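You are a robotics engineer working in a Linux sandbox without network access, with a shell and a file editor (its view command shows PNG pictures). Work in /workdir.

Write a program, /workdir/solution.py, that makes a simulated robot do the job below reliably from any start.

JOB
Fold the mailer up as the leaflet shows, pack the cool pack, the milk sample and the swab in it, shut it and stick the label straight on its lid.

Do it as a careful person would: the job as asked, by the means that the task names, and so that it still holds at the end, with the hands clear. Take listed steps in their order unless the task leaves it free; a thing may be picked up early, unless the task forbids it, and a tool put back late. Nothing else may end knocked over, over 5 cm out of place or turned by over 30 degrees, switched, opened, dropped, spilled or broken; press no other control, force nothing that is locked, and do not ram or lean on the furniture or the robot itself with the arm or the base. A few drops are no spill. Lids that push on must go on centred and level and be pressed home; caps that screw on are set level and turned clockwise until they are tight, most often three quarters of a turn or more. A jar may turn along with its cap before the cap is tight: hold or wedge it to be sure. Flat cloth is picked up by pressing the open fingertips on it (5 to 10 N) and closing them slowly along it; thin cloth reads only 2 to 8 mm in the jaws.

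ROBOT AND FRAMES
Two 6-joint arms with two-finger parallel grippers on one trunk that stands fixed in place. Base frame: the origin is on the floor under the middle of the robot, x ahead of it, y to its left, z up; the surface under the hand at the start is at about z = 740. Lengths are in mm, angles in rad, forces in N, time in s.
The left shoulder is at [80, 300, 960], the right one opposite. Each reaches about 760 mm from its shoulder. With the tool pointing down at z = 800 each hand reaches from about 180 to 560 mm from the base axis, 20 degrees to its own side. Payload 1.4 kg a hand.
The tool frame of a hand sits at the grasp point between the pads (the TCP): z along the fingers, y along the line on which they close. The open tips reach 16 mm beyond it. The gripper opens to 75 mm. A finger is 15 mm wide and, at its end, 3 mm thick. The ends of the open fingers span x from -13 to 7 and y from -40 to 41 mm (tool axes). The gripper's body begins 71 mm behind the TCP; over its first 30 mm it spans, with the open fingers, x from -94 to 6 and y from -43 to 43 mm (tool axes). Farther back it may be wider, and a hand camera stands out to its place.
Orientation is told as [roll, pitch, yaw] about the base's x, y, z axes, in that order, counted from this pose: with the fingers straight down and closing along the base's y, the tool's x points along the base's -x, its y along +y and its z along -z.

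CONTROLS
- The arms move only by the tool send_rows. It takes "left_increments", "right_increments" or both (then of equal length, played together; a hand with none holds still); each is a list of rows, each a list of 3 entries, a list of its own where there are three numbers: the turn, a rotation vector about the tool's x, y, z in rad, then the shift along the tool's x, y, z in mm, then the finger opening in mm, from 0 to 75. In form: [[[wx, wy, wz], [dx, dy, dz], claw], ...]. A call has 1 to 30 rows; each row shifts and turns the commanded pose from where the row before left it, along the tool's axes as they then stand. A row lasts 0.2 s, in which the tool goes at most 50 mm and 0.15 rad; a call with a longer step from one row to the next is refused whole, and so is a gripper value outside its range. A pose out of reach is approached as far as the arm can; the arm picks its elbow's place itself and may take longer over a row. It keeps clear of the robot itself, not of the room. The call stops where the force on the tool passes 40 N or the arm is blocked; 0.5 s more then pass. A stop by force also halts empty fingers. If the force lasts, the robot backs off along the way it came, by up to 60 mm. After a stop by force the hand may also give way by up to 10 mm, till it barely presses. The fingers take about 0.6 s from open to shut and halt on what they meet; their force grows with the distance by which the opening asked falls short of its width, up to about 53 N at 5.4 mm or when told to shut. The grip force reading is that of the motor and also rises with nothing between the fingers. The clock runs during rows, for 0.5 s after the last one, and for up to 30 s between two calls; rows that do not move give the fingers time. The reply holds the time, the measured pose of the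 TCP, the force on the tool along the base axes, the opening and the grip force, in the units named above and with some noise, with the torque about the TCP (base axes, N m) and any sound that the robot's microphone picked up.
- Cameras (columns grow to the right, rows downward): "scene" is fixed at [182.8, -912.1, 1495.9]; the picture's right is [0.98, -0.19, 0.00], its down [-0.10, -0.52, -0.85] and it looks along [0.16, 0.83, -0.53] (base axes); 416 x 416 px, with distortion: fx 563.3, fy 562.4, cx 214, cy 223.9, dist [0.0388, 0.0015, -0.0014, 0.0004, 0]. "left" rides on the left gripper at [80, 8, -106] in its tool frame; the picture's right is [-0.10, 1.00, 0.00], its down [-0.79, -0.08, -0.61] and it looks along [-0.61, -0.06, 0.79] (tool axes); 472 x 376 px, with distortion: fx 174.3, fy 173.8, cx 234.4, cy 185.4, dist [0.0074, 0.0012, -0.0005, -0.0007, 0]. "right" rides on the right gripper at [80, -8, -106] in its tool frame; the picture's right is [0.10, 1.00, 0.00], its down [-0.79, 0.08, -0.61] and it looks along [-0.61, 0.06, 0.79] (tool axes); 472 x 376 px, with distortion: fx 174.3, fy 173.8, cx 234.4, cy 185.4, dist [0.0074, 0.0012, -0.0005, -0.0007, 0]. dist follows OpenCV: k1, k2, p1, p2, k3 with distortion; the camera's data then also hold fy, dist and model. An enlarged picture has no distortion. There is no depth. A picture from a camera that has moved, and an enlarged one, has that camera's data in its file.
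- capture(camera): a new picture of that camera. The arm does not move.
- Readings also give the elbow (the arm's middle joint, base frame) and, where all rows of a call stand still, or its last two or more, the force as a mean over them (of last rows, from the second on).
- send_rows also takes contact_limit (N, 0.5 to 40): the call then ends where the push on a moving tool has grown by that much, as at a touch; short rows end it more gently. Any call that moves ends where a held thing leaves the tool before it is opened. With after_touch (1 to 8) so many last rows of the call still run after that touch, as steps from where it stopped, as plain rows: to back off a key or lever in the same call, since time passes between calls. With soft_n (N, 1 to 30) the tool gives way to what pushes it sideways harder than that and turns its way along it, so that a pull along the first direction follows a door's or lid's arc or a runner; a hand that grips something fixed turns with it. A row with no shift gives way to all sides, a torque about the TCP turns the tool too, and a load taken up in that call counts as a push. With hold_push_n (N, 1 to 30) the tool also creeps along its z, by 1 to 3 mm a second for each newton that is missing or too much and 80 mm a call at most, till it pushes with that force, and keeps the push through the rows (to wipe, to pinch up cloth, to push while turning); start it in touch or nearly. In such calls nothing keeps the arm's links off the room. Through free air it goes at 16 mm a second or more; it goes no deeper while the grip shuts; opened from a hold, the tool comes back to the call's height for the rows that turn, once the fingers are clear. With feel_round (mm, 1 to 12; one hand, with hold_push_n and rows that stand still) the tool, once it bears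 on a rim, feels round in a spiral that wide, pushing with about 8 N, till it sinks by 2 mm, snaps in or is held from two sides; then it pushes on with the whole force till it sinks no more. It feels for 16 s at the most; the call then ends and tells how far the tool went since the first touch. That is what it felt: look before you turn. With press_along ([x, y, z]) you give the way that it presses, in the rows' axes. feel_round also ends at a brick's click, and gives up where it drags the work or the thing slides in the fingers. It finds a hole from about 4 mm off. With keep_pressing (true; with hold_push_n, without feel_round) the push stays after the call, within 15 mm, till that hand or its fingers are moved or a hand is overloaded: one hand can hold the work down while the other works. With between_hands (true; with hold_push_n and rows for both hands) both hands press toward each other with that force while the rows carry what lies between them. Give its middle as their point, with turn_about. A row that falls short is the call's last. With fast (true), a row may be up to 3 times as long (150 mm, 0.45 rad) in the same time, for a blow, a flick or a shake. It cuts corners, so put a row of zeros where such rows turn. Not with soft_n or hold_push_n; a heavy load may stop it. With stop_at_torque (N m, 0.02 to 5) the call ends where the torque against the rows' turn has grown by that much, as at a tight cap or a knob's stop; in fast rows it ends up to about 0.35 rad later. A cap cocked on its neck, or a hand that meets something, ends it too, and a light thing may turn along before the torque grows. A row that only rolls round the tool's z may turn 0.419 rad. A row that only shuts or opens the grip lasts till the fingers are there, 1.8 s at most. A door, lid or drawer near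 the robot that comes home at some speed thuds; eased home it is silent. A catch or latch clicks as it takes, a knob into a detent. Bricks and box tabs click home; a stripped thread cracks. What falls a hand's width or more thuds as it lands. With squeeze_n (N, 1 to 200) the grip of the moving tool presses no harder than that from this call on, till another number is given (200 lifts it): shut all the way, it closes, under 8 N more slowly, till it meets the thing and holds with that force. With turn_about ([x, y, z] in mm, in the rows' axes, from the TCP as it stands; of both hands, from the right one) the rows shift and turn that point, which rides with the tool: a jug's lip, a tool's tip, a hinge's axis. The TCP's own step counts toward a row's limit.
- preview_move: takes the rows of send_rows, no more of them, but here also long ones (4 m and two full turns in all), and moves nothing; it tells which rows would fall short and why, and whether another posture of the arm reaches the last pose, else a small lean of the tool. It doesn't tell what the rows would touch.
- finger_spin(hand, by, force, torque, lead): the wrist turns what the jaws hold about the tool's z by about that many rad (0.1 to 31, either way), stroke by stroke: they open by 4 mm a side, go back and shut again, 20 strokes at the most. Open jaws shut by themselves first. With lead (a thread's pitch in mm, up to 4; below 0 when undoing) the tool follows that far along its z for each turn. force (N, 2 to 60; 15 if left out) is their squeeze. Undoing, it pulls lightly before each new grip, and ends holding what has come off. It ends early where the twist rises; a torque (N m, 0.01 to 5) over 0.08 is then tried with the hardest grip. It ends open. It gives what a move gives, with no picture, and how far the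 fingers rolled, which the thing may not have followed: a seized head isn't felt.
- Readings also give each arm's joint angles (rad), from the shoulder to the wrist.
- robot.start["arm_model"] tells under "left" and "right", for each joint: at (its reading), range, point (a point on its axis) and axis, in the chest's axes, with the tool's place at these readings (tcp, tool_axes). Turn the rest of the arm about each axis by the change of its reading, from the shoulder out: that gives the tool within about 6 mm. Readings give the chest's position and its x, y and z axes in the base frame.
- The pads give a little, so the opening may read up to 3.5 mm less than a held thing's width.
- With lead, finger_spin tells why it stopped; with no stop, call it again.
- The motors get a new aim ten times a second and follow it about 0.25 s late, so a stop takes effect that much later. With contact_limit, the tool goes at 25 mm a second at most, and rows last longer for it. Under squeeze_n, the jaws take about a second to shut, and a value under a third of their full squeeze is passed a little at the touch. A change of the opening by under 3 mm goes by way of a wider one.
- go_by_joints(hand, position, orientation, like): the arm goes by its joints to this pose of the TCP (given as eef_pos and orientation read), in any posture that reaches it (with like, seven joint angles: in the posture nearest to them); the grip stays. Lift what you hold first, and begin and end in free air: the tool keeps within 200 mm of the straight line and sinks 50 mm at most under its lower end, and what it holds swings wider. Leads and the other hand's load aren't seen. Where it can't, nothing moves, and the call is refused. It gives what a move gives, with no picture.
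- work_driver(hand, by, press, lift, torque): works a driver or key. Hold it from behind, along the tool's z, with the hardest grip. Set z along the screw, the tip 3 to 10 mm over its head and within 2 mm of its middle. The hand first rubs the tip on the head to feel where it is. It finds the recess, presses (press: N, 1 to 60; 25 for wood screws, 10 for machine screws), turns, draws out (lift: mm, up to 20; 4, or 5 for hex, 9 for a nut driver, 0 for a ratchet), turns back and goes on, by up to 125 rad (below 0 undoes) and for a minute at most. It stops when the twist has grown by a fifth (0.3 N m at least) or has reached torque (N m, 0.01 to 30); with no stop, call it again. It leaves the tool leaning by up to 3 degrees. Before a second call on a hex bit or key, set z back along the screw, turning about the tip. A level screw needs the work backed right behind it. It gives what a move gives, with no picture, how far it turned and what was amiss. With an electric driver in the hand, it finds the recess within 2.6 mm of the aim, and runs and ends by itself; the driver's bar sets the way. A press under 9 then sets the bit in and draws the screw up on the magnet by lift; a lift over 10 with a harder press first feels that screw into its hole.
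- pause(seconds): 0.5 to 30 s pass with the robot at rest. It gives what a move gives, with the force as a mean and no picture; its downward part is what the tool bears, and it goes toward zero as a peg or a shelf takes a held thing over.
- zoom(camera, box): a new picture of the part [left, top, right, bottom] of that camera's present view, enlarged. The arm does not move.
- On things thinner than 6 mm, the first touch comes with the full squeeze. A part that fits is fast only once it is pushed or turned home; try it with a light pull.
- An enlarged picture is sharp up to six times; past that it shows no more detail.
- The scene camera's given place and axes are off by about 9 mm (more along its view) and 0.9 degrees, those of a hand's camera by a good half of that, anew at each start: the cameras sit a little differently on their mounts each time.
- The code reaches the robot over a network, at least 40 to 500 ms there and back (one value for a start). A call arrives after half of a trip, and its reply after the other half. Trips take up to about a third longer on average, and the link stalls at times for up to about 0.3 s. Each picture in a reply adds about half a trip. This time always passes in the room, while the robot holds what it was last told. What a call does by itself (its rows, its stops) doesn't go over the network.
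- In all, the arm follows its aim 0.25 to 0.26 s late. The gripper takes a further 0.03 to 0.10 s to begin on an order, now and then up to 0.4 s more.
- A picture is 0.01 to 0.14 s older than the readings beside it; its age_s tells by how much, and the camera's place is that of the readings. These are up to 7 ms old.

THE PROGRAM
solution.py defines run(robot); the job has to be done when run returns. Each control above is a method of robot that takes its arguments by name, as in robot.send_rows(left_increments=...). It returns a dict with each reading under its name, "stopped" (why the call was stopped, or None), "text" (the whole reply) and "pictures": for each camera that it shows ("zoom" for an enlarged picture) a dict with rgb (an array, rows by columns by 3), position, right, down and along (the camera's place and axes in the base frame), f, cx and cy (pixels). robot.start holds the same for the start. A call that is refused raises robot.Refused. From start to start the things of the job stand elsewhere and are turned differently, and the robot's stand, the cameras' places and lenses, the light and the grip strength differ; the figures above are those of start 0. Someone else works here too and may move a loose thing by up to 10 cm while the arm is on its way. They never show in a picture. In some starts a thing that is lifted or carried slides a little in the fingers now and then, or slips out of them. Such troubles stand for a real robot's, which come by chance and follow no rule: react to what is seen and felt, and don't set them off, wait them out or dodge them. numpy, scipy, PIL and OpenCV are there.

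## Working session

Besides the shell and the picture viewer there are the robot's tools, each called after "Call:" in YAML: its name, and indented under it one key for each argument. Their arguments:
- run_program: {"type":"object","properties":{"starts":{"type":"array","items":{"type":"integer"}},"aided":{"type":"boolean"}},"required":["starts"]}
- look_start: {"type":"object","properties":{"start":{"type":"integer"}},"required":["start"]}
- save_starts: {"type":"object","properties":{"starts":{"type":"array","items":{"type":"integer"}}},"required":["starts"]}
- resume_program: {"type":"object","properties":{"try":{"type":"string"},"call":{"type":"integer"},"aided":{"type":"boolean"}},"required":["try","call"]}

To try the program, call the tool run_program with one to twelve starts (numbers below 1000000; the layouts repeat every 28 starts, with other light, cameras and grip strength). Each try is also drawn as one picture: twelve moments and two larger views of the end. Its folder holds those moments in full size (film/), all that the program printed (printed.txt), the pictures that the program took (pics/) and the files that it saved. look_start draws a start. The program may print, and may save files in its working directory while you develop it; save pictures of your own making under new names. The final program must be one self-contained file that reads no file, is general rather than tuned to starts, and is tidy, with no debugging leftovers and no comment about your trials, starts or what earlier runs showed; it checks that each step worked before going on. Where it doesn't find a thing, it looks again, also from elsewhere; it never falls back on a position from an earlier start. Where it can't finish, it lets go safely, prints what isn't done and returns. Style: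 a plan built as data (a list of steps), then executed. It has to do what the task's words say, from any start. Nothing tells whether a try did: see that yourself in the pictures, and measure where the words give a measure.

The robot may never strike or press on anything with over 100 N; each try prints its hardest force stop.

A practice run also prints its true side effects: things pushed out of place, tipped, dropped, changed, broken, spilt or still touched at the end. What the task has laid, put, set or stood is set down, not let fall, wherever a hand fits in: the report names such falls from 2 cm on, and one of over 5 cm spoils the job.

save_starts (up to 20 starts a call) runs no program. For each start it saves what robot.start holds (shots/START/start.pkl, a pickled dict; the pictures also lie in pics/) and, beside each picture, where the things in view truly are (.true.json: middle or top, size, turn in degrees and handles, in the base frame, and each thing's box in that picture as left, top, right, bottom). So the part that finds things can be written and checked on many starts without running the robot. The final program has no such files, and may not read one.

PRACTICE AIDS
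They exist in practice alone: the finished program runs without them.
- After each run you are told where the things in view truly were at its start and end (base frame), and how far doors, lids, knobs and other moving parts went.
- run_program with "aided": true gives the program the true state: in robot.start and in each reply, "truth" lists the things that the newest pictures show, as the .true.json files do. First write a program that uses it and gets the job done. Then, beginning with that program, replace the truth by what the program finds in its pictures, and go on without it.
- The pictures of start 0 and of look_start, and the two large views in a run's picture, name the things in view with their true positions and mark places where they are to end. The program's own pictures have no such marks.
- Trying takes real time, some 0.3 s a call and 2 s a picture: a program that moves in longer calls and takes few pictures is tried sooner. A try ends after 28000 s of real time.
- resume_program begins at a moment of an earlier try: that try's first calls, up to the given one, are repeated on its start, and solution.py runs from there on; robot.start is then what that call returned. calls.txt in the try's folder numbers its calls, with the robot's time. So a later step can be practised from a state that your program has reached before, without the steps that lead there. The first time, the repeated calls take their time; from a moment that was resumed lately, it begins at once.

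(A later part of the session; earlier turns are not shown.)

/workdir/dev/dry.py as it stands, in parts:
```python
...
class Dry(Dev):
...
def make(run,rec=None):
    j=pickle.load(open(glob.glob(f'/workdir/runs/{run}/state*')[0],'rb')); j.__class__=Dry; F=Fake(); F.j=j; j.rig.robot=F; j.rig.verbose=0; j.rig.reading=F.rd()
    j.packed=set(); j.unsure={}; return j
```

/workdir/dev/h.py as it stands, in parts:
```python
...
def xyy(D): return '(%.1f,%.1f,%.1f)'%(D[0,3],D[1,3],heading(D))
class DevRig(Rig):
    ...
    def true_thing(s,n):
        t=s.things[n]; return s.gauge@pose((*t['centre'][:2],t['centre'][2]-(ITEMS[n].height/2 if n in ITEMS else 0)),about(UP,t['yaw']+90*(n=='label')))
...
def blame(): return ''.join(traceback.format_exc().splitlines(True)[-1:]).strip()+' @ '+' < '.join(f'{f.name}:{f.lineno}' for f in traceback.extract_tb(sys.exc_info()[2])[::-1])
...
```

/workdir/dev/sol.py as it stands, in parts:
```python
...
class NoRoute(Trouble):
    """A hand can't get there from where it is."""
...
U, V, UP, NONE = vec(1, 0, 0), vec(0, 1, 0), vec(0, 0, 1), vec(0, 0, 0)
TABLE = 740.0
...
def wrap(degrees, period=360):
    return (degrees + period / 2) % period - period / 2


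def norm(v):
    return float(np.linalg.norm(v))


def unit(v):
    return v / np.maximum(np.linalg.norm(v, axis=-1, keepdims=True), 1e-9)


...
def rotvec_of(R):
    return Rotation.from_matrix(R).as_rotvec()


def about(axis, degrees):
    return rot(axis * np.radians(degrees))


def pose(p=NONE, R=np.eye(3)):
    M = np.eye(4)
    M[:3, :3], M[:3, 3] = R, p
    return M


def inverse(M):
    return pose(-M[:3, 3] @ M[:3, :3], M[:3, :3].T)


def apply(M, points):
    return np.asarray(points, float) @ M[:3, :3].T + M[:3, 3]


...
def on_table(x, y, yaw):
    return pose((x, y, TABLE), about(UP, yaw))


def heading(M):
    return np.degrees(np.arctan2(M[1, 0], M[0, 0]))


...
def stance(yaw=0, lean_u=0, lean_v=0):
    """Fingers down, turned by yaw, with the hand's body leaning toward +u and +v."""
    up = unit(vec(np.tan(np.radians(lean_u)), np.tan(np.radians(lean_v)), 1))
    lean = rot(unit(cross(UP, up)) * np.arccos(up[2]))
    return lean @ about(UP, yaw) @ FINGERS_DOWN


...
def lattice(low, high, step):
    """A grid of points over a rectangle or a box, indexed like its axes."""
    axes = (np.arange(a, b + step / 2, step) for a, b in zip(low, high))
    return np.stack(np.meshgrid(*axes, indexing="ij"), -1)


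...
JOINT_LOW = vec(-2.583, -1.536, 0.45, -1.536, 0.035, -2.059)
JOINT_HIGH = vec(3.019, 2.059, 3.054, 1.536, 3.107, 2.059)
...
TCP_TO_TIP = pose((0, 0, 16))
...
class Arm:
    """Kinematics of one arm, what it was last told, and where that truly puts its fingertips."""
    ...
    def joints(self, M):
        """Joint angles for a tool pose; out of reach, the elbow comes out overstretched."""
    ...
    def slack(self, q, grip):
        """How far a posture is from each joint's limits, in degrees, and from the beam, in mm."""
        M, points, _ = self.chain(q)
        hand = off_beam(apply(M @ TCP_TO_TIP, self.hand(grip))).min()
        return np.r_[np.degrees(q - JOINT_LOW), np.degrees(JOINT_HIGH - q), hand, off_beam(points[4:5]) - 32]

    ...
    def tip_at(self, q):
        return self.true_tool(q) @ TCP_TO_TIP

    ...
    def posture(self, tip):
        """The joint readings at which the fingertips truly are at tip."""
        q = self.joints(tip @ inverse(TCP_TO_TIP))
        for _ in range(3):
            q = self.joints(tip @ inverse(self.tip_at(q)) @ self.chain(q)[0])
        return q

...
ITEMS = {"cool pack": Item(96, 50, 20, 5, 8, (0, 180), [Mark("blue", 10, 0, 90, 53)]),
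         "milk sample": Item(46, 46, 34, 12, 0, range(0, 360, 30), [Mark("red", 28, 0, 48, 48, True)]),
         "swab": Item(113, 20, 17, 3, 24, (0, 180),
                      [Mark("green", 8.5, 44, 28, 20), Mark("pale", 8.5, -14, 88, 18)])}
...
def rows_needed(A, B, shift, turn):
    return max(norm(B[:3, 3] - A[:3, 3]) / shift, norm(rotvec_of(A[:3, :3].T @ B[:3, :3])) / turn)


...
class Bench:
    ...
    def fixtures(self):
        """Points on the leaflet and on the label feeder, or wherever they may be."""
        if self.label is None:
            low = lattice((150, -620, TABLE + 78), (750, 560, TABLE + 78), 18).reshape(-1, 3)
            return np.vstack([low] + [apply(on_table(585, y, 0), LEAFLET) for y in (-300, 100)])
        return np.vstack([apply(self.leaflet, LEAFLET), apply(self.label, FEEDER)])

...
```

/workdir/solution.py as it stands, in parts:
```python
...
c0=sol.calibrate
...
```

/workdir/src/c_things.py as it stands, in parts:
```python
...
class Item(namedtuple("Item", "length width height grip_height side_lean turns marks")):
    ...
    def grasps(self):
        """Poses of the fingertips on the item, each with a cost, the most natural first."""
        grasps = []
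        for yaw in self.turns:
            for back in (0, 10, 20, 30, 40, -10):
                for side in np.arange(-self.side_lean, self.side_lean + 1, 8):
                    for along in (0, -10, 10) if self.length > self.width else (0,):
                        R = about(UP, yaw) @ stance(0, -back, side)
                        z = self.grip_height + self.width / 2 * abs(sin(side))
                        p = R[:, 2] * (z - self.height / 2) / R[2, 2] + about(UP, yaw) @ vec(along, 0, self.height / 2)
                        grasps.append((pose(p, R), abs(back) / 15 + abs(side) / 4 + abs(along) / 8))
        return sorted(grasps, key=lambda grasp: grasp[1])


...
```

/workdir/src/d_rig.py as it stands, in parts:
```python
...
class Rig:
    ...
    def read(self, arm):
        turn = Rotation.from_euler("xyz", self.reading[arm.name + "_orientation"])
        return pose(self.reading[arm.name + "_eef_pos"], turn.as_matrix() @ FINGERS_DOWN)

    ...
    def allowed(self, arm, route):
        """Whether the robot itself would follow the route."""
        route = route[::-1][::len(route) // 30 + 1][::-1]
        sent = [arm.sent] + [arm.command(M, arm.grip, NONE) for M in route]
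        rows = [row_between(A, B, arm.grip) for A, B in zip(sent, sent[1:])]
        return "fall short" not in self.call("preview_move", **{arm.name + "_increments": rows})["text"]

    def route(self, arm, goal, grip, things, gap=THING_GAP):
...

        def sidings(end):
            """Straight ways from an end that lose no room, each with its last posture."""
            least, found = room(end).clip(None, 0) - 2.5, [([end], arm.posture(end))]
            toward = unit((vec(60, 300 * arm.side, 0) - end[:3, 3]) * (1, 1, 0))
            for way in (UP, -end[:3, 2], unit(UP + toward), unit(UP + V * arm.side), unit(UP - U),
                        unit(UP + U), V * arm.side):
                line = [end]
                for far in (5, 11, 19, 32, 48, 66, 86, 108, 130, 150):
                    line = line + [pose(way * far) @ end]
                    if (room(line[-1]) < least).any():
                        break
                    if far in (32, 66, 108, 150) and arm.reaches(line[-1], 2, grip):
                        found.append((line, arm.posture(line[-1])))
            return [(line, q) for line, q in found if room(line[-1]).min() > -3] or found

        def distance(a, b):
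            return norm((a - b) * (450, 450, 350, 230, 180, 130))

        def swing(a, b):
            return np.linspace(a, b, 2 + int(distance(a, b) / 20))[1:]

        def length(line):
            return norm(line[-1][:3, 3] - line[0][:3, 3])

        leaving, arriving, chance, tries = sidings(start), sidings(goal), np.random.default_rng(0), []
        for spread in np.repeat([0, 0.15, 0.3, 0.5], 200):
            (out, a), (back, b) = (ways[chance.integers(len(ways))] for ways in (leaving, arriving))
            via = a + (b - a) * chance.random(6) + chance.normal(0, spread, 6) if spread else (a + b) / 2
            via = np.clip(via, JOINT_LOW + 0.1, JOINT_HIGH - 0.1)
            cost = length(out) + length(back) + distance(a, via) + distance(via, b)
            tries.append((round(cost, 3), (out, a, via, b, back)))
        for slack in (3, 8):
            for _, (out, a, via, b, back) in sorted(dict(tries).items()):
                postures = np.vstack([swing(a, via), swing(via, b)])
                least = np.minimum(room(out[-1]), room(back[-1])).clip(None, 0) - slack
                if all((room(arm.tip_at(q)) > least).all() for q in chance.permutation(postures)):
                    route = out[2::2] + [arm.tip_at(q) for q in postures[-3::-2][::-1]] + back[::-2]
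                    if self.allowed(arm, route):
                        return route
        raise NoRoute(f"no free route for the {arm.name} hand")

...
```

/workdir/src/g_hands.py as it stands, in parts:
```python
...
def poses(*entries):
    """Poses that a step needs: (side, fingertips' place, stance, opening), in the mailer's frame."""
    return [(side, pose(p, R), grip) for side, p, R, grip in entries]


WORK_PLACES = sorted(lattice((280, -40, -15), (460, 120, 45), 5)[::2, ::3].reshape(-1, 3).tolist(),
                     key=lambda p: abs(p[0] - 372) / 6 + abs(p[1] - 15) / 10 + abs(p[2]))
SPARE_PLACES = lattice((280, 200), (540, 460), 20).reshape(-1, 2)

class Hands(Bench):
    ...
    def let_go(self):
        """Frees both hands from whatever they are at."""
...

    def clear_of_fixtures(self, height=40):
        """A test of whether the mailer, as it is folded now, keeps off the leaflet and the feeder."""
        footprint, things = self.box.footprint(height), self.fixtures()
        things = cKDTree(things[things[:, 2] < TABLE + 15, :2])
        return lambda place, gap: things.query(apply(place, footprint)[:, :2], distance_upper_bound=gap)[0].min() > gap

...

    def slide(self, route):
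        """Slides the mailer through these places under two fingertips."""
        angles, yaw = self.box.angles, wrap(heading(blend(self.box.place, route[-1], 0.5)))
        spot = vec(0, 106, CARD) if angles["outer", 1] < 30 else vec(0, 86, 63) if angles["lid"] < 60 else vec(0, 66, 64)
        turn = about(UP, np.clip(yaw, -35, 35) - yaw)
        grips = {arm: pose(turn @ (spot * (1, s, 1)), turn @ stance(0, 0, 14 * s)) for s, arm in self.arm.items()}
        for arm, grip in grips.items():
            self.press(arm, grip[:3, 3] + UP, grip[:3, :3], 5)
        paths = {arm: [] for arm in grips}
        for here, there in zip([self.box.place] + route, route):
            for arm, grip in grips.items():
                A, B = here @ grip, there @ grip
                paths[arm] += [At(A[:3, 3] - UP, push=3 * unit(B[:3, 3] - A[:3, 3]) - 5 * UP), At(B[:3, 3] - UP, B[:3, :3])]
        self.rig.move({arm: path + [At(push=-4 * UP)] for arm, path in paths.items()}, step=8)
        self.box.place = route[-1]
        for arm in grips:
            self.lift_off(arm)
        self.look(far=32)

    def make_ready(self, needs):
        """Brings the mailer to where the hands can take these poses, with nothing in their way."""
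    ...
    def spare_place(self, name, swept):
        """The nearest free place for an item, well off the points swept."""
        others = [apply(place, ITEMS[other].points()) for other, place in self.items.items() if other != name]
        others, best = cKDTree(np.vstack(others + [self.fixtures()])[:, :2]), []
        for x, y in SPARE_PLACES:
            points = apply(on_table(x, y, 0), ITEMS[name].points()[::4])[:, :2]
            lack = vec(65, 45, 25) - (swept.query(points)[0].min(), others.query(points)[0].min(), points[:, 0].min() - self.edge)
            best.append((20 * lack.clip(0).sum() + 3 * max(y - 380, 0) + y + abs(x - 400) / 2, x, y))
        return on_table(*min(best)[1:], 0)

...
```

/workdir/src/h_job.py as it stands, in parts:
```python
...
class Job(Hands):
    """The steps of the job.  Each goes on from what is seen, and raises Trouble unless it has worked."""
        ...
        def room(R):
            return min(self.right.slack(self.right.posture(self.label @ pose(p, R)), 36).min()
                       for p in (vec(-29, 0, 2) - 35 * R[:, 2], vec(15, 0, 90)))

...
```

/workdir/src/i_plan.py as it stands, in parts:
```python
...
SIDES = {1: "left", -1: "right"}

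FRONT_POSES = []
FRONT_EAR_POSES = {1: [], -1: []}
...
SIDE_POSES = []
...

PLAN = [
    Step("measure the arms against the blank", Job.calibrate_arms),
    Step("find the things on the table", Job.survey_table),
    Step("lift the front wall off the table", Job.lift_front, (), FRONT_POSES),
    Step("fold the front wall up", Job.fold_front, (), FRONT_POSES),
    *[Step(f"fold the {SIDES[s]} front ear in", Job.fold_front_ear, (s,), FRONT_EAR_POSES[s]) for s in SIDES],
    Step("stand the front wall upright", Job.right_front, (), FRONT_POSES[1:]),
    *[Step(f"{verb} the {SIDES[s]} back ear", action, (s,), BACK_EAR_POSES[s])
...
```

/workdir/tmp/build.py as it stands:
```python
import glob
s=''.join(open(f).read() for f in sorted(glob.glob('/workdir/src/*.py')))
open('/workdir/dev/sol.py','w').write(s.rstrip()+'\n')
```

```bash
      for s in SIDES for verb, action in (("lift", Job.lift_back_ear), ("fold", Job.fold_back_ear))],
    *[Step(f"lift the {SIDES[s]} side off the table", Job.lift_side, (s,), STRIP_POSES[s]) for s in SIDES],
    Step("raise the back wall and roll the right side over its ears", Job.close_side, (-1,), BACK_POSES),
    Step("roll the left side over its ears", Job.close_side, (1,), SIDE_POSES),
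    *[Step(f"pack the {name}", Job.pack, (name,)) for name in ITEMS],
    *[Step(f"fold the lid's {SIDES[s]} wing", Job.fold_wing, (s,), LID_POSES) for s in SIDES],
    Step("fold the tuck flap", Job.fold_tuck, (), LID_POSES),
    Step("shut the lid", Job.shut_lid, (), LID_POSES),
    Step("stick the label on the lid", Job.stick_label),
]


def run(robot):
    job = Job(robot)
    for number, step in enumerate(PLAN):
        if not job.perform(step):
            print("Not done: " + "; ".join(step.words for step in PLAN[number:]) + ".")
            break
    job.stand_back()
E
git mv 2>/dev/null; mv src/g_job.py src_old/g_job2.py
python - <<'E'
s=open('/workdir/src/f_bench.py').read()
s=s.replace("self.items, self.views, self.unsure = {}, [], {}","self.items, self.packed, self.views, self.unsure = {}, set(), [], {}")
s=s.replace('def travel(self, arm, goal, grip=None):','def travel(self, arm, goal, grip=None, but=None):').replace('''            self.rig.travel(arm, goal, grip, self.obstacles())
        except NoRoute''','''            self.rig.travel(arm, goal, grip, self.obstacles(but))
        except NoRoute''').replace('''            self.park(partner)
            self.rig.travel(arm, goal, grip, self.obstacles())''','''            self.park(partner)
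            self.rig.travel(arm, goal, grip, self.obstacles(but))''')
s=s.replace('''    def look(self''','''    def expect(self, flap, angle, least, most):
        """Notes where a flap is likely to be, and between which angles the next look has to seek it."""
        self.box.angles[flap] = angle
        self.unsure[flap] = [{flap: other} for other in np.arange(least, most + 1, 5)]

    def look(self''').replace('''        for flap, shapes in self.unsure.items():
            panels = offspring(flap)
            box = max((box.bent(shape) for shape in shapes),
                      key=lambda guess: np.dot(agreement(guess, views, panels), (1, -0.25)))''','''        for flap in NAMES:
            if len(self.unsure.get(flap, ())) > 1:
                box = max((box.bent(shape) for shape in self.unsure[flap]),
                          key=lambda guess: np.dot(agreement(guess, views, offspring(flap)), (1, -0.25)))''')
open('/workdir/src/f_bench.py','w').write(s)
s=open('/workdir/src/c_mailer.py').read()
s=s.replace('''def panel_points(''','''# The folds of a strip's three panels on its way from flat to rolled.
STRIP_STAGES = [(0, 0, 0), (3, 11, 11), (15, 22, 14), (40, 28, 10), (55, 45, 35), (65, 55, 55), (88, 70, 60), (90, 82, 98)]


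def title(name):
    return name if isinstance(name, str) else ("left " if name[1] > 0 else "right ") + name[0]


def panel_points(''')
open('/workdir/src/c_mailer.py','w').write(s)
E
python tmp/build.py
cat > dev/dry.py <<'E'
"""dry run on an ideal robot: records the poses that each step takes"""
import sys,os; sys.path.insert(0,'/workdir/dev'); os.chdir('/workdir/tmp')
from h import *
class Fake:
    class Refused(Exception): pass
    def rd(s):
        r={'time':0,'stopped':None,'text':'','pictures':{}}
        for a in s.j.arm.values():
            M=a.command(a.aim,a.grip,NONE); r[a.name+'_eef_pos']=M[:3,3]; r[a.name+'_orientation']=Rotation.from_matrix(M[:3,:3]@FINGERS_DOWN).as_euler('xyz'); r[a.name+'_gripper_width']=max(a.grip,2)
        return r
    def __getattr__(s,n): return lambda **k:s.rd()
class Dry(Dev):
    def look(s,far=0):
        for k in s.unsure:
            if abs(s.box.angles[k]-15)<1: s.box.angles[k]=19
        s.box_views(); s.unsure={}
    def view(s,*a,**k): return None
    def inspect(s,arm,name,place): return place
    def holds(s,n): return True
    def check(s,f,l): s.look()
sol.fit_marks=lambda v,m,p,*a:(p,1)
def make(run,rec=None):
    j=pickle.load(open(glob.glob(f'/workdir/runs/{run}/state*')[0],'rb')); j.__class__=Dry; F=Fake(); F.j=j; j.rig.robot=F; j.rig.verbose=0; j.rig.reading=F.rd()
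    j.packed=set(); j.unsure={}; return j
E
cat > tmp/keys.py <<'E'
import sys; sys.path.insert(0,'/workdir/dev')
from dry import *
j=make('055_start22'); j.box=Mailer(on_table(372,10,0)); j.edge=200; j.leaflet=on_table(790,0,0); j.label=pose(75*UP)@on_table(450,-420,0)
for a in j.arm.values(): a.faults=FAULTS_USUAL.copy()
j.items={n:on_table(330+110*i,330,0) for i,n in enumerate(ITEMS)}; REC={}; cur=[None]
def play(s,orders,options):
    f=sys._getframe(1); fs=[]
    while f: fs.append(f.f_code.co_name); f=f.f_back
    if 'box_views' not in fs and 'park' not in fs:
        for o in (orders[-1:] if 'travel' in fs else orders):
            for a,x in o.items(): REC.setdefault((cur[0],'back' if 'raise_back' in fs else ''),[]).append((a.side,inverse(j.box.place)@x.aim,x.grip,x.push@j.box.place[:3,:3]))
    Rig.play(s,orders,options)
DevRig.play=play
for st in PLAN[2:]:
    cur[0]=st.words; t=time.time()
    try: st.action(j,*st.arguments)
    except Trouble: print(blame()); j.let_go()
    print(st.words,round(time.time()-t,1))
pickle.dump(REC,open('/workdir/tmp/rec.pkl','wb'))
E
python tmp/keys.py
```

```text
lift the front wall off the table 4.4
fold the front wall up 5.0
fold the left front ear in 4.8
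fold the right front ear in 3.9
stand the front wall upright 0.0
lift the left back ear 4.0
fold the left back ear 3.9
lift the right back ear 3.7
fold the right back ear 3.3
lift the left side off the table 3.2
lift the right side off the table 3.4
raise the back wall and roll the right side over its ears 5.6
roll the left side over its ears 3.5
pack the cool pack 6.3
pack the milk sample 7.8
pack the swab 8.9
fold the lid's left wing 2.6
fold the lid's right wing 3.2
fold the tuck flap 5.7
shut the lid 4.5
stick the label on the lid 6.7
```

```bash
cd /workdir && python -m cProfile -o tmp/prof tmp/keys.py >/dev/null; python - <<'E'
import pstats
p=pstats.Stats('/workdir/tmp/prof'); import io,sys
rows=sorted(((v[3],v[2],v[0],k[2]) for k,v in p.stats.items() if 'sol.py' in k[0]),reverse=True)
for r in rows[:32]: print('%.1f %.1f %d %s'%r,end=' | ')
E
cat > tmp/cover.py <<'E'
import sys; sys.path.insert(0,'/workdir/dev')
from h import *
REC=pickle.load(open('/workdir/tmp/rec.pkl','rb')); A={1:Arm('left'),-1:Arm('right')}
places=[(x,y,w) for x in(290,310,330,345,360,375,390,410,440) for y in(-40,10,70,120) for w in(-15,-5,5,20,35)]
def nice(R):
    up=-R[:,2]; lu,lv=np.degrees(np.arctan2(up[0],up[2])),np.degrees(np.arctan2(up[1],up[2])); D=R@stance(0,lu,lv).T; return round(np.degrees(rotvec_of(D)@up)),round(lu),round(lv)
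for key,rec in REC.items():
    if 'pack' in key[0] or 'right back' in key[0] or 'right side off' in key[0] or 'label' in key[0]: continue
    keep=[]
    for r in rec:
        if all(k[0]!=r[0] or rows_needed(k[1],r[1],22,0.16)>1 or abs(k[2]-r[2])>20 for k in keep): keep.append(r)
    def sl(s,M,g,P):
        a=A[s]; return a.slack(a.joints(on_table(*P)@M@inverse(TCP_TO_TIP)),g).min()
    S=np.array([[sl(s,M,g,P) for P in places] for s,M,g,f in keep]); worst=S.min(0); bad=worst<0; left=bad.copy(); out=[]
    while left.sum()>2:
        i=((S<2)&left).sum(1).argmax(); left&=~(S[i]<2); s,M,g,f=keep[i]; out.append(f'({s},{tuple(int(x) for x in M[:3,3].round())},stance{nice(M[:3,:3])},{g:.0f})')
    ok=np.array(places)[worst>1]
    print(key,'ok',len(ok),{w:(ok[ok[:,2]==w,0].min(),ok[ok[:,2]==w,0].max()) for w in(-5,5,20,35) if (ok[:,2]==w).any()}.__repr__().replace('np.int64',''),'\n    ',*out)
E
python tmp/cover.py
```

```text
83.2 0.0 82 travel | 82.7 0.0 84 travel | 78.5 0.8 84 route | 61.2 0.2 168 sidings | 53.9 0.2 18591 room | 50.3 31.3 40870 gap | 36.4 0.0 20 box_views | 36.3 0.0 39 go_to_any | 35.2 0.0 36 reach | 31.7 9.0 226781 chain | 28.9 0.4 15626 posture | 25.7 0.0 3 pack | 20.4 0.0 3 carry | 19.9 1.1 59816 links | 18.3 0.1 49488 tip_at | 18.2 0.6 49488 true_tool | 15.0 0.0 12 press | 14.3 0.0 4376 command | 13.3 1.5 1430407 rot | 13.2 0.1 222 move | 13.2 0.0 6307 reaches | 11.6 0.1 5212 loaded | 11.4 0.0 3 approach | 9.9 3.8 907124 <genexpr> | 9.6 0.0 5 check_raised | 9.6 1.3 49488 weight | 9.2 0.0 2 close_side | 9.0 5.0 122500 joints | 8.9 0.0 3 grasp_for | 8.8 0.0 1188 tightness | 8.1 0.0 2 lift_back_ear | 8.0 0.0 2 fold_back_ear | ('lift the front wall off the table', '') ok 98 {-5: ((360), (440)), 5: ((360), (440)), 20: ((360), (440)), 35: ((345), (440))}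 
     (-1,(-129, -45, 14),stance(90, -2, 0),0) (1,(35, -42, 16),stance(-50, 0, 20),0)
('fold the front wall up', '') ok 103 {-5: ((360), (440)), 5: ((360), (440)), 20: ((360), (440)), 35: ((345), (440))} 
     (-1,(-130, -55, 14),stance(90, -3, 0),0)
('fold the left front ear in', '') ok 106 {-5: ((310), (440)), 5: ((330), (440)), 20: ((360), (440))} 
     (1,(-101, 111, 40),stance(55, 0, 12),0) (-1,(30, -70, 16),stance(20, 0, -25),0)
('fold the right front ear in', '') ok 132 {-5: ((330), (440)), 5: ((310), (440)), 20: ((290), (440)), 35: ((330), (440))} 
     (-1,(-101, -111, 40),stance(-55, 0, -12),0) (1,(30, 70, 16),stance(-20, 0, 25),0) (-1,(-23, -107, 89),stance(-5, 0, -12),0)
('lift the left back ear', '') ok 129 {-5: ((290), (410)), 5: ((290), (440)), 20: ((290), (440)), 35: ((290), (410))} 
     (-1,(80, -15, 16),stance(0, -10, -12),0) (1,(85, 154, 65),stance(0, 0, 3),0)
('fold the left back ear', '') ok 132 {-5: ((290), (440)), 5: ((290), (440)), 20: ((290), (440)), 35: ((310), (410))} 
     (-1,(80, -15, 16),stance(0, -10, -12),0) (1,(85, 153, 14),stance(0, -5, 5),0)
('lift the left side off the table', '') ok 154 {-5: ((290), (440)), 5: ((290), (440)), 20: ((290), (440)), 35: ((330), (440))} 
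     (-1,(0, -20, 16),stance(0, 0, -10),0) (1,(0, 228, 14),stance(0, 0, 3),0)
('raise the back wall and roll the right side over its ears', 'back') ok 34 {-5: ((345), (390)), 5: ((345), (390)), 20: ((360), (375))} 
     (-1,(93, -88, 70),stance(0, -3, 0),36) (1,(23, 94, 37),stance(-10, -42, 9),0) (1,(60, 88, 85),stance(0, 3, 0),36) (-1,(29, -88, 89),stance(0, -48, 0),24)
('raise the back wall and roll the right side over its ears', '') ok 68 {-5: ((360), (440)), 5: ((375), (440)), 20: ((390), (440)), 35: ((410), (440))} 
     (1,(-2, 104, 77),stance(-15, -41, 13),24) (-1,(-8, -80, 57),stance(0, -32, 0),53) (-1,(-8, -229, 26),stance(0, -5, 0),0)
('roll the left side over its ears', '') ok 104 {-5: ((345), (440)), 5: ((360), (440)), 20: ((375), (440)), 35: ((375), (440))} 
     (1,(-8, 80, 57),stance(0, -32, 0),53)
("fold the lid's left wing", '') ok 72 {-5: ((290), (390)), 5: ((290), (440)), 20: ((290), (345))} 
     (-1,(67, -96, 210),stance(90, 3, -45),40) (1,(92, 120, 131),stance(-90, 15, 45),0)
("fold the lid's right wing", '') ok 77 {-5: ((290), (440)), 5: ((290), (390)), 20: ((290), (290))} 
     (-1,(92, -120, 131),stance(90, 15, -45),0) (1,(67, 96, 210),stance(-90, 3, 45),40)
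('fold the tuck flap', '') ok 51 {-5: ((290), (410)), 5: ((290), (375)), 20: ((290), (310))} 
     (-1,(87, -8, 45),stance(0, 22, -58),0) (1,(68, 66, 248),stance(-90, 3, 45),40) (1,(41, 20, 182),stance(-128, -77, 78),0)
('shut the lid', '') ok 70 {-5: ((310), (410)), 5: ((310), (375)), 20: ((310), (310))} 
     (-1,(87, -8, 45),stance(0, 22, -58),0) (1,(94, -8, 211),stance(-92, -10, 25),64) (1,(-54, -8, 63),stance(-92, -10, 25),66)
```

```bash
cd /workdir && python - <<'E'
s=open('src/g_hands.py').read()
a=s.index('    def clear_of_fixtures'); b=s.index('    def slide(self')
s=s[:a]+'''    def fixture_gap(self):
        """A measure of how far the mailer, as it is folded now, would be from the leaflet and the feeder."""
        footprint, things = self.box.footprint(40), self.fixtures()
        things = cKDTree(things[things[:, 2] < TABLE + 15, :2])
        return lambda place: min(things.query(apply(place, footprint)[:, :2], distance_upper_bound=30)[0].min(), 30)

    def work_place(self, needs):
        """Where the mailer should lie for the hands to take these poses: where it is, if that will do."""
        gap, lying, things = self.fixture_gap(), self.box.footprint(8), cKDTree(self.fixtures())

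        def margins(place):
            yield (apply(place, lying)[:, 0].min() - self.edge) / 4
            yield gap(place) - 10
            for s, tip, grip in needs:
                arm = self.arm[s]
                yield arm.slack(arm.joints(place @ tip @ inverse(TCP_TO_TIP)), grip).min()
                yield arm.gap(place @ tip, grip, things) - 12

        best, most = self.box.place, min(margins(self.box.place)) + 3
        for place in (on_table(*numbers) for numbers in WORK_PLACES if most < 3):
            if all(margin > most + 0.5 for margin in margins(place)):
                best, most = place, min(margins(place))
        return best

    def slide_route(self, goal):
        """Places from here to goal, 20 degrees apart at most, that swerve round the fixtures."""
        gap, start = self.fixture_gap(), self.box.place
        swerves = sorted(lattice((-150, -150, 0), (150, 150, 0), 10).reshape(-1, 3), key=norm)
        short, routes = wrap(heading(goal) - heading(start)), []
        for turn in (short, short - 360 * np.sign(short)) if abs(short) > 120 else (short,):
            route, cost = [], abs(turn)
            for t in np.linspace(0, 1, 2 + int(max(abs(turn) / 20, norm((goal - start)[:3, 3]) / 80)))[1:-1]:
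                place = on_table(*(start + (goal - start) * t)[:2, 3], heading(start) + turn * t)
                swerve = next((swerve for swerve in swerves if gap(pose(swerve) @ place) > 16), swerves[-1])
                route, cost = route + [pose(swerve) @ place], cost + norm(swerve)
            routes.append((cost, route + [goal]))
        return min(routes, key=lambda found: found[0])[1]

'''+s[b:]
s=s.replace("lattice((280, -40, -15), (460, 120, 45), 5)[::2, ::3]","lattice((280, -30, -15), (460, 135, 45), 5)[::2, ::3]").replace("abs(p[0] - 372) / 6 + abs(p[1] - 15) / 10","abs(p[0] - 375) / 6 + abs(p[1] - 10) / 10")
open('src/g_hands.py','w').write(s)
s=open('src/i_plan.py').read()
a=s.index('FRONT_POSES = []'); b=s.index('PLAN = [')
s=s[:a]+'''FRONT_POSES = poses((-1, (-132, -50, 14), stance(90, -2), 0), (1, (35, -42, 16), stance(-50, 0, 20), 0))
UPRIGHT_POSES = poses((-1, (-85, -55, 47), stance(90, -11, -10), 0), (1, (35, 38, 16), stance(-50, 0, 20), 0))
FRONT_EAR_POSES = {s: poses((s, (-101, 111 * s, 40), stance(55 * s, 0, 12 * s), 0),
                            (-s, (30, -70 * s, 16), stance(20 * s, 0, -25 * s), 0)) for s in SIDES}
BACK_EAR_POSES = {s: poses((s, (85, 154 * s, 40), stance(0, 0, 3 * s), 0),
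                           (-s, (80, -15 * s, 16), stance(0, -10, -12 * s), 0)) for s in SIDES}
STRIP_POSES = {s: poses((s, (0, 232 * s, 14), stance(0, 0, 3 * s), 0),
                        (-s, (0, -20 * s, 16), stance(0, 0, -10 * s), 0)) for s in SIDES}
BACK_POSES = poses((-1, (93, -88, 70), stance(0, -3), 36), (-1, (85, -88, 60), stance(0, -25), 0),
                   (1, (85, 88, 90), stance(0, 3), 36))
ROLL_POSES = {s: poses((s, (-8, 80 * s, 57), stance(0, -32), 53), (s, (-8, 235 * s, 14), stance(0, -5), 0))
              for s in SIDES}
LID_POSES = poses((-1, (87, -8, 45), stance(0, 22, -58), 0), (1, (94, -8, 211), stance(-90, -10, 25), 64),
                  (1, (-54, -8, 63), stance(-90, -10, 25), 66), (1, (68, 66, 248), stance(-90, 3, 45), 40),
                  *[(s, (92, 120 * s, 131), stance(-90 * s, 15, 45 * s), 0) for s in SIDES])
BOX_POSES = poses((1, (23, 94, 37), stance(-10, -42, 9), 0)) + ROLL_POSES[-1] + ROLL_POSES[1] + LID_POSES

'''+s[b:]
s=s.replace('FRONT_POSES[1:]','UPRIGHT_POSES').replace("(1,), SIDE_POSES","(1,), ROLL_POSES[1][:1]")
open('src/i_plan.py','w').write(s)
s=open('src/h_job.py').read()
s=s.replace('SIDE_POSES','BOX_POSES')
open('src/h_job.py','w').write(s)
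s=open('src/d_rig.py').read()
s=s.replace('''        def sidings(end):
            """Straight ways from an end that lose no room, each with its last posture."""''','''        def sidings(end, count):
            """Straight ways from an end that lose no room, each with its last posture."""''')
s=s.replace('''unit(UP + U), V * arm.side):''','''unit(UP + U), V * arm.side)[:count]:''')
a=s.index('        leaving, arriving, chance, tries'); b=s.index('        raise NoRoute(f"no free route')
s=s[:a]+'''        def proposals(count, spreads):
            leaving, arriving, found = sidings(start, count), sidings(goal, count), {}
            for spread in spreads:
                (out, a), (back, b) = (ways[chance.integers(len(ways))] for ways in (leaving, arriving))
                via = a + (b - a) * chance.random(6) + chance.normal(0, spread, 6) if spread else (a + b) / 2
                via = np.clip(via, JOINT_LOW + 0.1, JOINT_HIGH - 0.1)
                found[round(length(out) + length(back) + distance(a, via) + distance(via, b), 3)] = out, a, via, b, back
            return [found[cost] for cost in sorted(found)]

        chance, wide = np.random.default_rng(0), np.repeat([0, 0.15, 0.3, 0.5], 200)
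        for count, spreads, slack in ((0, [0], 3), (1, [0] * 80, 3), (7, wide, 3), (7, wide, 8)):
            for out, a, via, b, back in proposals(count, spreads):
                postures = np.vstack([swing(a, via), swing(via, b)])
                least = np.minimum(room(out[-1]), room(back[-1])).clip(None, 0) - slack
                if (count > 1 or least.min() > -7) and all((room(arm.tip_at(q)) > least).all() for q in chance.permutation(postures)):
                    route = out[2::2] + [arm.tip_at(q) for q in postures[-3::-2][::-1]] + back[::-2]
                    if self.allowed(arm, route):
                        return route
'''+s[b:]
open('src/d_rig.py','w').write(s)
E
python tmp/build.py; python tmp/keys.py | tr '\n' ';' ; cat > tmp/ready.py <<'E'
import sys; sys.path.insert(0,'/workdir/dev')
from dry import *
for s in sys.argv[1:]:
    j=make('055_start'+s); r=j.rig; j.items={n:r.true_thing(n) for n in ITEMS}; j.label=r.true_thing('label'); j.edge={'18':200,'2':120,'20':200,'22':250,'25':250,'9':300}[s]
    j.leaflet=r.gauge@on_table(*{'18':(688,15),'2':(585,-164),'20':(683,-171),'22':(735,-50),'25':(735,-9),'9':(787,-65)}[s],0); out=[]
    s0=Job.slide; c0=Job.carry
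    def slide(j,route): s0(j,route); print('   slide',xyy(route[-1]),end='')
    def carry(j,n,g): c0(j,n,g); print('   carry',n,xyy(j.items[n]),end='')
    Dry.slide=slide; Dry.carry=carry; t=time.time(); print('\n==',s,xyy(j.box.place),end='')
    for st in PLAN[2:]:
        try:
            if st.needs: j.make_ready(st.needs)
            P=j.box.place; st.action(j,*st.arguments)
            if P is not j.box.place: print('   moved in',st.words[:12],xyy(j.box.place),end='')
        except Trouble: print('\n',st.words,blame()[:200]); j.let_go()
    print('\n cpu',round(time.time()-t))
E
(python tmp/ready.py 18 2 20 > tmp/o1 &  python tmp/ready.py 22 25 9 > tmp/o2; wait); cat tmp/o1 tmp/o2
```

```text
lift the front wall off the table 2.8;fold the front wall up 1.7;fold the left front ear in 1.3;fold the right front ear in 1.2;stand the front wall upright 0.0;lift the left back ear 0.8;fold the left back ear 0.6;lift the right back ear 0.9;fold the right back ear 1.0;lift the left side off the table 0.8;lift the right side off the table 1.0;raise the back wall and roll the right side over its ears 2.0;roll the left side over its ears 1.1;pack the cool pack 3.1;pack the milk sample 6.4;pack the swab 5.7;fold the lid's left wing 0.8;fold the lid's right wing 0.8;fold the tuck flap 3.3;shut the lid 1.4;stick the label on the lid 3.1;
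== 18 (490.1,74.0,-167.1)   carry milk sample (280.0,400.0,0.0)   carry swab (300.0,460.0,0.0)
 lift the front wall off the table sol.NoRoute: the right hand can't reach [576.  12. 758.] @ command:292 < <genexpr>:687 < route:687 < travel:740 < travel:1098 < reach:1318 < press:1323 < slide:1479 < slide:7 < make_ready:1499 < <modu

 fold the front wall up sol.NoRoute: the right hand can't reach [576.  12. 758.] @ command:292 < <genexpr>:687 < route:687 < travel:740 < travel:1098 < reach:1318 < press:1323 < slide:1479 < slide:7 < make_ready:1499 < <modu

 fold the left front ear in sol.NoRoute: the right hand can't reach [576.  12. 758.] @ command:292 < <genexpr>:687 < route:687 < travel:740 < travel:1098 < reach:1318 < press:1323 < slide:1479 < slide:7 < make_ready:1499 < <modu

 fold the right front ear in sol.NoRoute: the right hand can't reach [576.  12. 758.] @ command:292 < <genexpr>:687 < route:687 < travel:740 < travel:1098 < reach:1318 < press:1323 < slide:1479 < slide:7 < make_ready:1499 < <modu

 stand the front wall upright sol.NoRoute: the right hand can't reach [576.  12. 758.] @ command:292 < <genexpr>:687 < route:687 < travel:740 < travel:1098 < reach:1318 < press:1323 < slide:1479 < slide:7 < make_ready:1499 < <modu

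 lift the left back ear sol.NoRoute: the right hand can't reach [576.  12. 758.] @ command:292 < <genexpr>:687 < route:687 < travel:740 < travel:1098 < reach:1318 < press:1323 < slide:1479 < slide:7 < make_ready:1499 < <modu

 fold the left back ear sol.NoRoute: the right hand can't reach [576.  12. 758.] @ command:292 < <genexpr>:687 < route:687 < travel:740 < travel:1098 < reach:1318 < press:1323 < slide:1479 < slide:7 < make_ready:1499 < <modu

 lift the right back ear sol.NoRoute: the right hand can't reach [576.  12. 758.] @ command:292 < <genexpr>:687 < route:687 < travel:740 < travel:1098 < reach:1318 < press:1323 < slide:1479 < slide:7 < make_ready:1499 < <modu

 fold the right back ear sol.NoRoute: the right hand can't reach [576.  12. 758.] @ command:292 < <genexpr>:687 < route:687 < travel:740 < travel:1098 < reach:1318 < press:1323 < slide:1479 < slide:7 < make_ready:1499 < <modu

 lift the left side off the table sol.NoRoute: the right hand can't reach [576.  12. 758.] @ command:292 < <genexpr>:687 < route:687 < travel:740 < travel:1098 < reach:1318 < press:1323 < slide:1479 < slide:7 < make_ready:1499 < <modu

 lift the right side off the table sol.NoRoute: the right hand can't reach [576.  12. 758.] @ command:292 < <genexpr>:687 < route:687 < travel:740 < travel:1098 < reach:1318 < press:1323 < slide:1479 < slide:7 < make_ready:1499 < <modu

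 raise the back wall and roll the right side over its ears sol.NoRoute: the right hand can't reach [576.  12. 758.] @ command:292 < <genexpr>:687 < route:687 < travel:740 < travel:1098 < reach:1318 < press:1323 < slide:1479 < slide:7 < make_ready:1499 < <modu

 roll the left side over its ears sol.NoRoute: the right hand can't reach [576.  12. 758.] @ command:292 < <genexpr>:687 < route:687 < travel:740 < travel:1098 < reach:1318 < press:1323 < slide:1479 < slide:7 < make_ready:1499 < <modu
   carry cool pack (480.2,99.4,12.9)   carry milk sample (495.7,40.4,-137.1)   carry swab (486.3,90.6,-32.1)
 fold the lid's left wing sol.NoRoute: the right hand can't reach [576.  12. 758.] @ command:292 < <genexpr>:687 < route:687 < travel:740 < travel:1098 < reach:1318 < press:1323 < slide:1479 < slide:7 < make_ready:1499 < <modu

 fold the lid's right wing sol.NoRoute: the right hand can't reach [576.  12. 758.] @ command:292 < <genexpr>:687 < route:687 < travel:740 < travel:1098 < reach:1318 < press:1323 < slide:1479 < slide:7 < make_ready:1499 < <modu

 fold the tuck flap sol.NoRoute: the right hand can't reach [576.  12. 758.] @ command:292 < <genexpr>:687 < route:687 < travel:740 < travel:1098 < reach:1318 < press:1323 < slide:1479 < slide:7 < make_ready:1499 < <modu

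 shut the lid sol.NoRoute: the right hand can't reach [576.  12. 758.] @ command:292 < <genexpr>:687 < route:687 < travel:740 < travel:1098 < reach:1318 < press:1323 < slide:1479 < slide:7 < make_ready:1499 < <modu

 stick the label on the lid sol.NoRoute: the right hand can't reach [576.  12. 758.] @ command:292 < <genexpr>:687 < route:687 < travel:740 < travel:1098 < reach:1318 < press:1323 < slide:1479 < slide:7 < make_ready:1499 < stick

 cpu 14

== 2 (283.0,-54.0,-47.8)
 lift the front wall off the table sol.Trouble: there is no way to grip the cool pack @ approach:1553 < carry:1569 < carry:8 < clear_away:1510 < make_ready:1496 < <module>:12

 fold the front wall up sol.Trouble: there is no way to grip the cool pack @ approach:1553 < carry:1569 < carry:8 < clear_away:1510 < make_ready:1496 < <module>:12

 fold the left front ear in sol.Trouble: there is no way to grip the cool pack @ approach:1553 < carry:1569 < carry:8 < clear_away:1510 < make_ready:1496 < <module>:12

 fold the right front ear in sol.Trouble: there is no way to grip the cool pack @ approach:1553 < carry:1569 < carry:8 < clear_away:1510 < make_ready:1496 < <module>:12

 stand the front wall upright sol.Trouble: there is no way to grip the cool pack @ approach:1553 < carry:1569 < carry:8 < clear_away:1510 < make_ready:1496 < <module>:12

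 lift the left back ear sol.Trouble: there is no way to grip the cool pack @ approach:1553 < carry:1569 < carry:8 < clear_away:1510 < make_ready:1496 < <module>:12

 fold the left back ear sol.Trouble: there is no way to grip the cool pack @ approach:1553 < carry:1569 < carry:8 < clear_away:1510 < make_ready:1496 < <module>:12

 lift the right back ear sol.Trouble: there is no way to grip the cool pack @ approach:1553 < carry:1569 < carry:8 < clear_away:1510 < make_ready:1496 < <module>:12

 fold the right back ear sol.Trouble: there is no way to grip the cool pack @ approach:1553 < carry:1569 < carry:8 < clear_away:1510 < make_ready:1496 < <module>:12

 lift the left side off the table sol.Trouble: there is no way to grip the cool pack @ approach:1553 < carry:1569 < carry:8 < clear_away:1510 < make_ready:1496 < <module>:12

 lift the right side off the table sol.Trouble: there is no way to grip the cool pack @ approach:1553 < carry:1569 < carry:8 < clear_away:1510 < make_ready:1496 < <module>:12

 raise the back wall and roll the right side over its ears sol.Trouble: there is no way to grip the cool pack @ approach:1553 < carry:1569 < carry:8 < clear_away:1510 < make_ready:1496 < <module>:12

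 roll the left side over its ears sol.Trouble: there is no way to grip the cool pack @ approach:1553 < carry:1569 < carry:8 < clear_away:1510 < make_ready:1496 < <module>:12

 pack the cool pack sol.Trouble: there is no way to grip the cool pack @ approach:1553 < carry:1569 < carry:8 < pack:1776 < <module>:13
   carry milk sample (309.5,-32.6,-47.8)   carry swab (270.4,-65.4,87.2)
 fold the lid's left wing sol.Trouble: there is no way to grip the cool pack @ approach:1553 < carry:1569 < carry:8 < clear_away:1510 < make_ready:1496 < <module>:12

 fold the lid's right wing sol.Trouble: there is no way to grip the cool pack @ approach:1553 < carry:1569 < carry:8 < clear_away:1510 < make_ready:1496 < <module>:12

 fold the tuck flap sol.Trouble: there is no way to grip the cool pack @ approach:1553 < carry:1569 < carry:8 < clear_away:1510 < make_ready:1496 < <module>:12

 shut the lid sol.Trouble: there is no way to grip the cool pack @ approach:1553 < carry:1569 < carry:8 < clear_away:1510 < make_ready:1496 < <module>:12
   carry cool pack (400.0,420.0,180.0)   slide (256.5,25.5,-8.9)   slide (370.0,105.0,30.0)
 stick the label on the lid sol.NoRoute: the right hand can't reach [ 194. -497.  844.] @ command:292 < <genexpr>:687 < route:687 < travel:740 < travel:1103 < stick_label:1870 < <module>:13

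 cpu 31

== 20 (315.7,-101.5,-0.6)   carry cool pack (540.0,260.0,0.0)   carry milk sample (400.0,340.0,0.0)   carry swab (540.0,340.0,180.0)   slide (370.0,15.0,0.0)   carry cool pack (374.0,-12.0,0.0)   carry milk sample (372.0,49.0,0.0)   carry swab (370.0,-2.0,135.0)
 cpu 55

== 22 (347.2,-41.7,3.2)   carry cool pack (520.0,320.0,180.0)   carry swab (360.0,300.0,180.0)   slide (390.0,15.0,0.0)   carry cool pack (394.0,-12.0,180.0)   carry milk sample (392.0,49.0,-150.0)   carry swab (390.0,-2.0,135.0)
 cpu 50

== 25 (437.9,76.4,-23.3)   carry cool pack (340.0,340.0,0.0)   slide (370.0,15.0,0.0)   carry cool pack (374.0,-12.0,0.0)   carry milk sample (372.0,49.0,-150.0)   carry swab (370.0,-2.0,-45.0)
 cpu 47

== 9 (460.0,7.4,-34.2)   carry milk sample (360.0,320.0,0.0)   carry swab (400.0,440.0,180.0)   slide (440.0,15.0,0.0)   slide (380.0,15.0,0.0)   carry cool pack (384.0,-12.0,180.0)   carry milk sample (382.0,49.0,0.0)   carry swab (380.0,-2.0,135.0)
 cpu 49
```

```bash
cd /workdir && python - <<'E'
s=open('src/g_hands.py').read()
s=s.replace('''        turn = about(UP, np.clip(yaw, -35, 35) - yaw)
        grips = {arm: pose(turn @ (spot * (1, s, 1)), turn @ stance(0, 0, 14 * s)) for s, arm in self.arm.items()}
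''','''        turn, lean = about(UP, -yaw * (abs(yaw) > 35)), -np.clip((self.box.place[0, 3] - 400) / 7, 0, 20)
        grips = {arm: pose(turn @ (spot * (1, s, 1)), turn @ stance(0, lean, 14 * s)) for s, arm in self.arm.items()}
''').replace("lattice((280, 200), (540, 460), 20)","lattice((260, 200), (560, 400), 20)").replace(" + 3 * max(y - 380, 0)","")
open('src/g_hands.py','w').write(s)
s=open('src/c_things.py').read()
s=s.replace("(0, 10, 20, 30, 40, -10)","range(-30, 41, 10)")
open('src/c_things.py','w').write(s)
s=open('tmp/ready.py').read()
s=s.replace("j.let_go()","break").replace("for st in PLAN[2:]:","for st in PLAN[2:int(os.environ.get('N',99))]:")
open('tmp/ready.py','w').write(s)
E
python tmp/build.py; (N=4 python tmp/ready.py 18 > tmp/o1 &  python tmp/ready.py 2 > tmp/o2; wait); cat tmp/o1 tmp/o2; cat tmp/beam.py | head -30
```

```text
== 18 (490.1,74.0,-167.1)   carry milk sample (280.0,400.0,0.0)   carry swab (560.0,380.0,0.0)   slide (466.1,62.2,154.3)   slide (442.1,50.4,115.7)   slide (418.0,38.6,77.2)   slide (394.0,26.8,38.6)
 cpu 8

== 2 (283.0,-54.0,-47.8)
 lift the front wall off the table sol.Trouble: there is no way to grip the cool pack @ approach:1553 < carry:1569 < carry:8 < clear_away:1510 < make_ready:1496 < <module>:12

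 cpu 1
import pickle,re,sys; sys.path.insert(0,'dev')
from sol import *
np.set_printoptions(precision=0,suppress=True,linewidth=200)
o=pickle.load(open('runs/052_start22/out.pkl','rb')); R=Arm('right'); D=[]
for W,t in o:
    m=re.search(r'row 2: (.*?); short by ([\d.]+)',t)
    if 'row 1' in t: continue
    if m and 'body' not in m[1]: print(t[:100]); continue
    s=float(m[2]) if m else 0
    T=pose(U*s)@W[2]@TCP_TO_TIP; D.append((T,bool(m)))
print(len(D),sum(d[1] for d in D))
def clear(T,x):
    xf,z0,z1=x
    def d(P): return np.hypot(np.maximum(P[:,0]-xf,0),np.maximum(np.maximum(z0-P[:,2],P[:,2]-z1),0))
    return d(apply(T,R.hand(0))).min(),(d(R.links(T))-LINK_RADII).min()
def res(x): return [ (lambda c:c if hit else min(c,0))(min(clear(T,x[:3]))-x[3]) for T,hit in D]
f=least_squares(res,[150,800,870,10],loss='soft_l1',f_scale=3); print(f.x,np.percentile(f.fun,[1,5,25,50,75,95,99]))
for (T,hit),r in zip(D,f.fun):
    if abs(r)>10: print(hit,round(r),T[:3,3],np.degrees(rotvec_of(T[:3,:3]@FINGERS_DOWN)),np.array(clear(T,f.x[:3])))
pickle.dump(D,open('tmp/beam.pkl','wb'))
```

```bash
cd /workdir && cat > tmp/t6.py <<'E'
import sys; sys.path.insert(0,'/workdir/dev')
from dry import *
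j=make('055_start2'); r=j.rig; a=j.left; P=r.true_thing('cool pack'); print(xyy(P))
for lean in(-10,0,10,20,30):
    for side in (0,):
        for h in (0,60):
            M=pose(P[:3,3]+UP*(5+h),stance(0,lean,side)); print(lean,h,a.slack(a.posture(M),70).round())
print(j.items.keys(), xyy(j.items['cool pack']))
E
python tmp/t6.py
```

```text
(207.3,200.9,-179.7)
-10 0 [183.  94. 130.  95.  96. 149. 138. 112.  20.  81.  80.  87. -29.  59.]
-10 60 [183.  79. 123. 116.  96. 149. 138. 127.  26.  60.  80.  87.  32. 112.]
0 0 [178. 102. 121. 105.  90. 145. 143. 104.  28.  71.  86.  91. -10.  79.]
0 60 [178.  89. 116. 123.  90. 144. 143. 117.  33.  53.  86.  91.  45. 123.]
10 0 [175. 110. 112. 114.  86. 141. 146.  96.  37.  62.  90.  95.   1. 100.]
10 60 [175.  99. 108. 130.  86. 141. 146. 107.  41.  46.  90.  95.  50. 134.]
20 0 [172. 120. 102. 124.  83. 137. 149.  86.  47.  52.  93.  99.  13. 122.]
20 60 [172. 109. 100. 137.  83. 137. 149.  97.  49.  39.  93.  99.  48. 146.]
30 0 [171. 129.  93. 134.  80. 134. 150.  77.  56.  42.  96. 102.  27. 143.]
30 60 [170. 119.  92. 145.  80. 134. 151.  87.  57.  31.  96. 102.  46. 158.]
dict_keys(['cool pack', 'milk sample', 'swab']) (735.0,5.0,10.0)
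```

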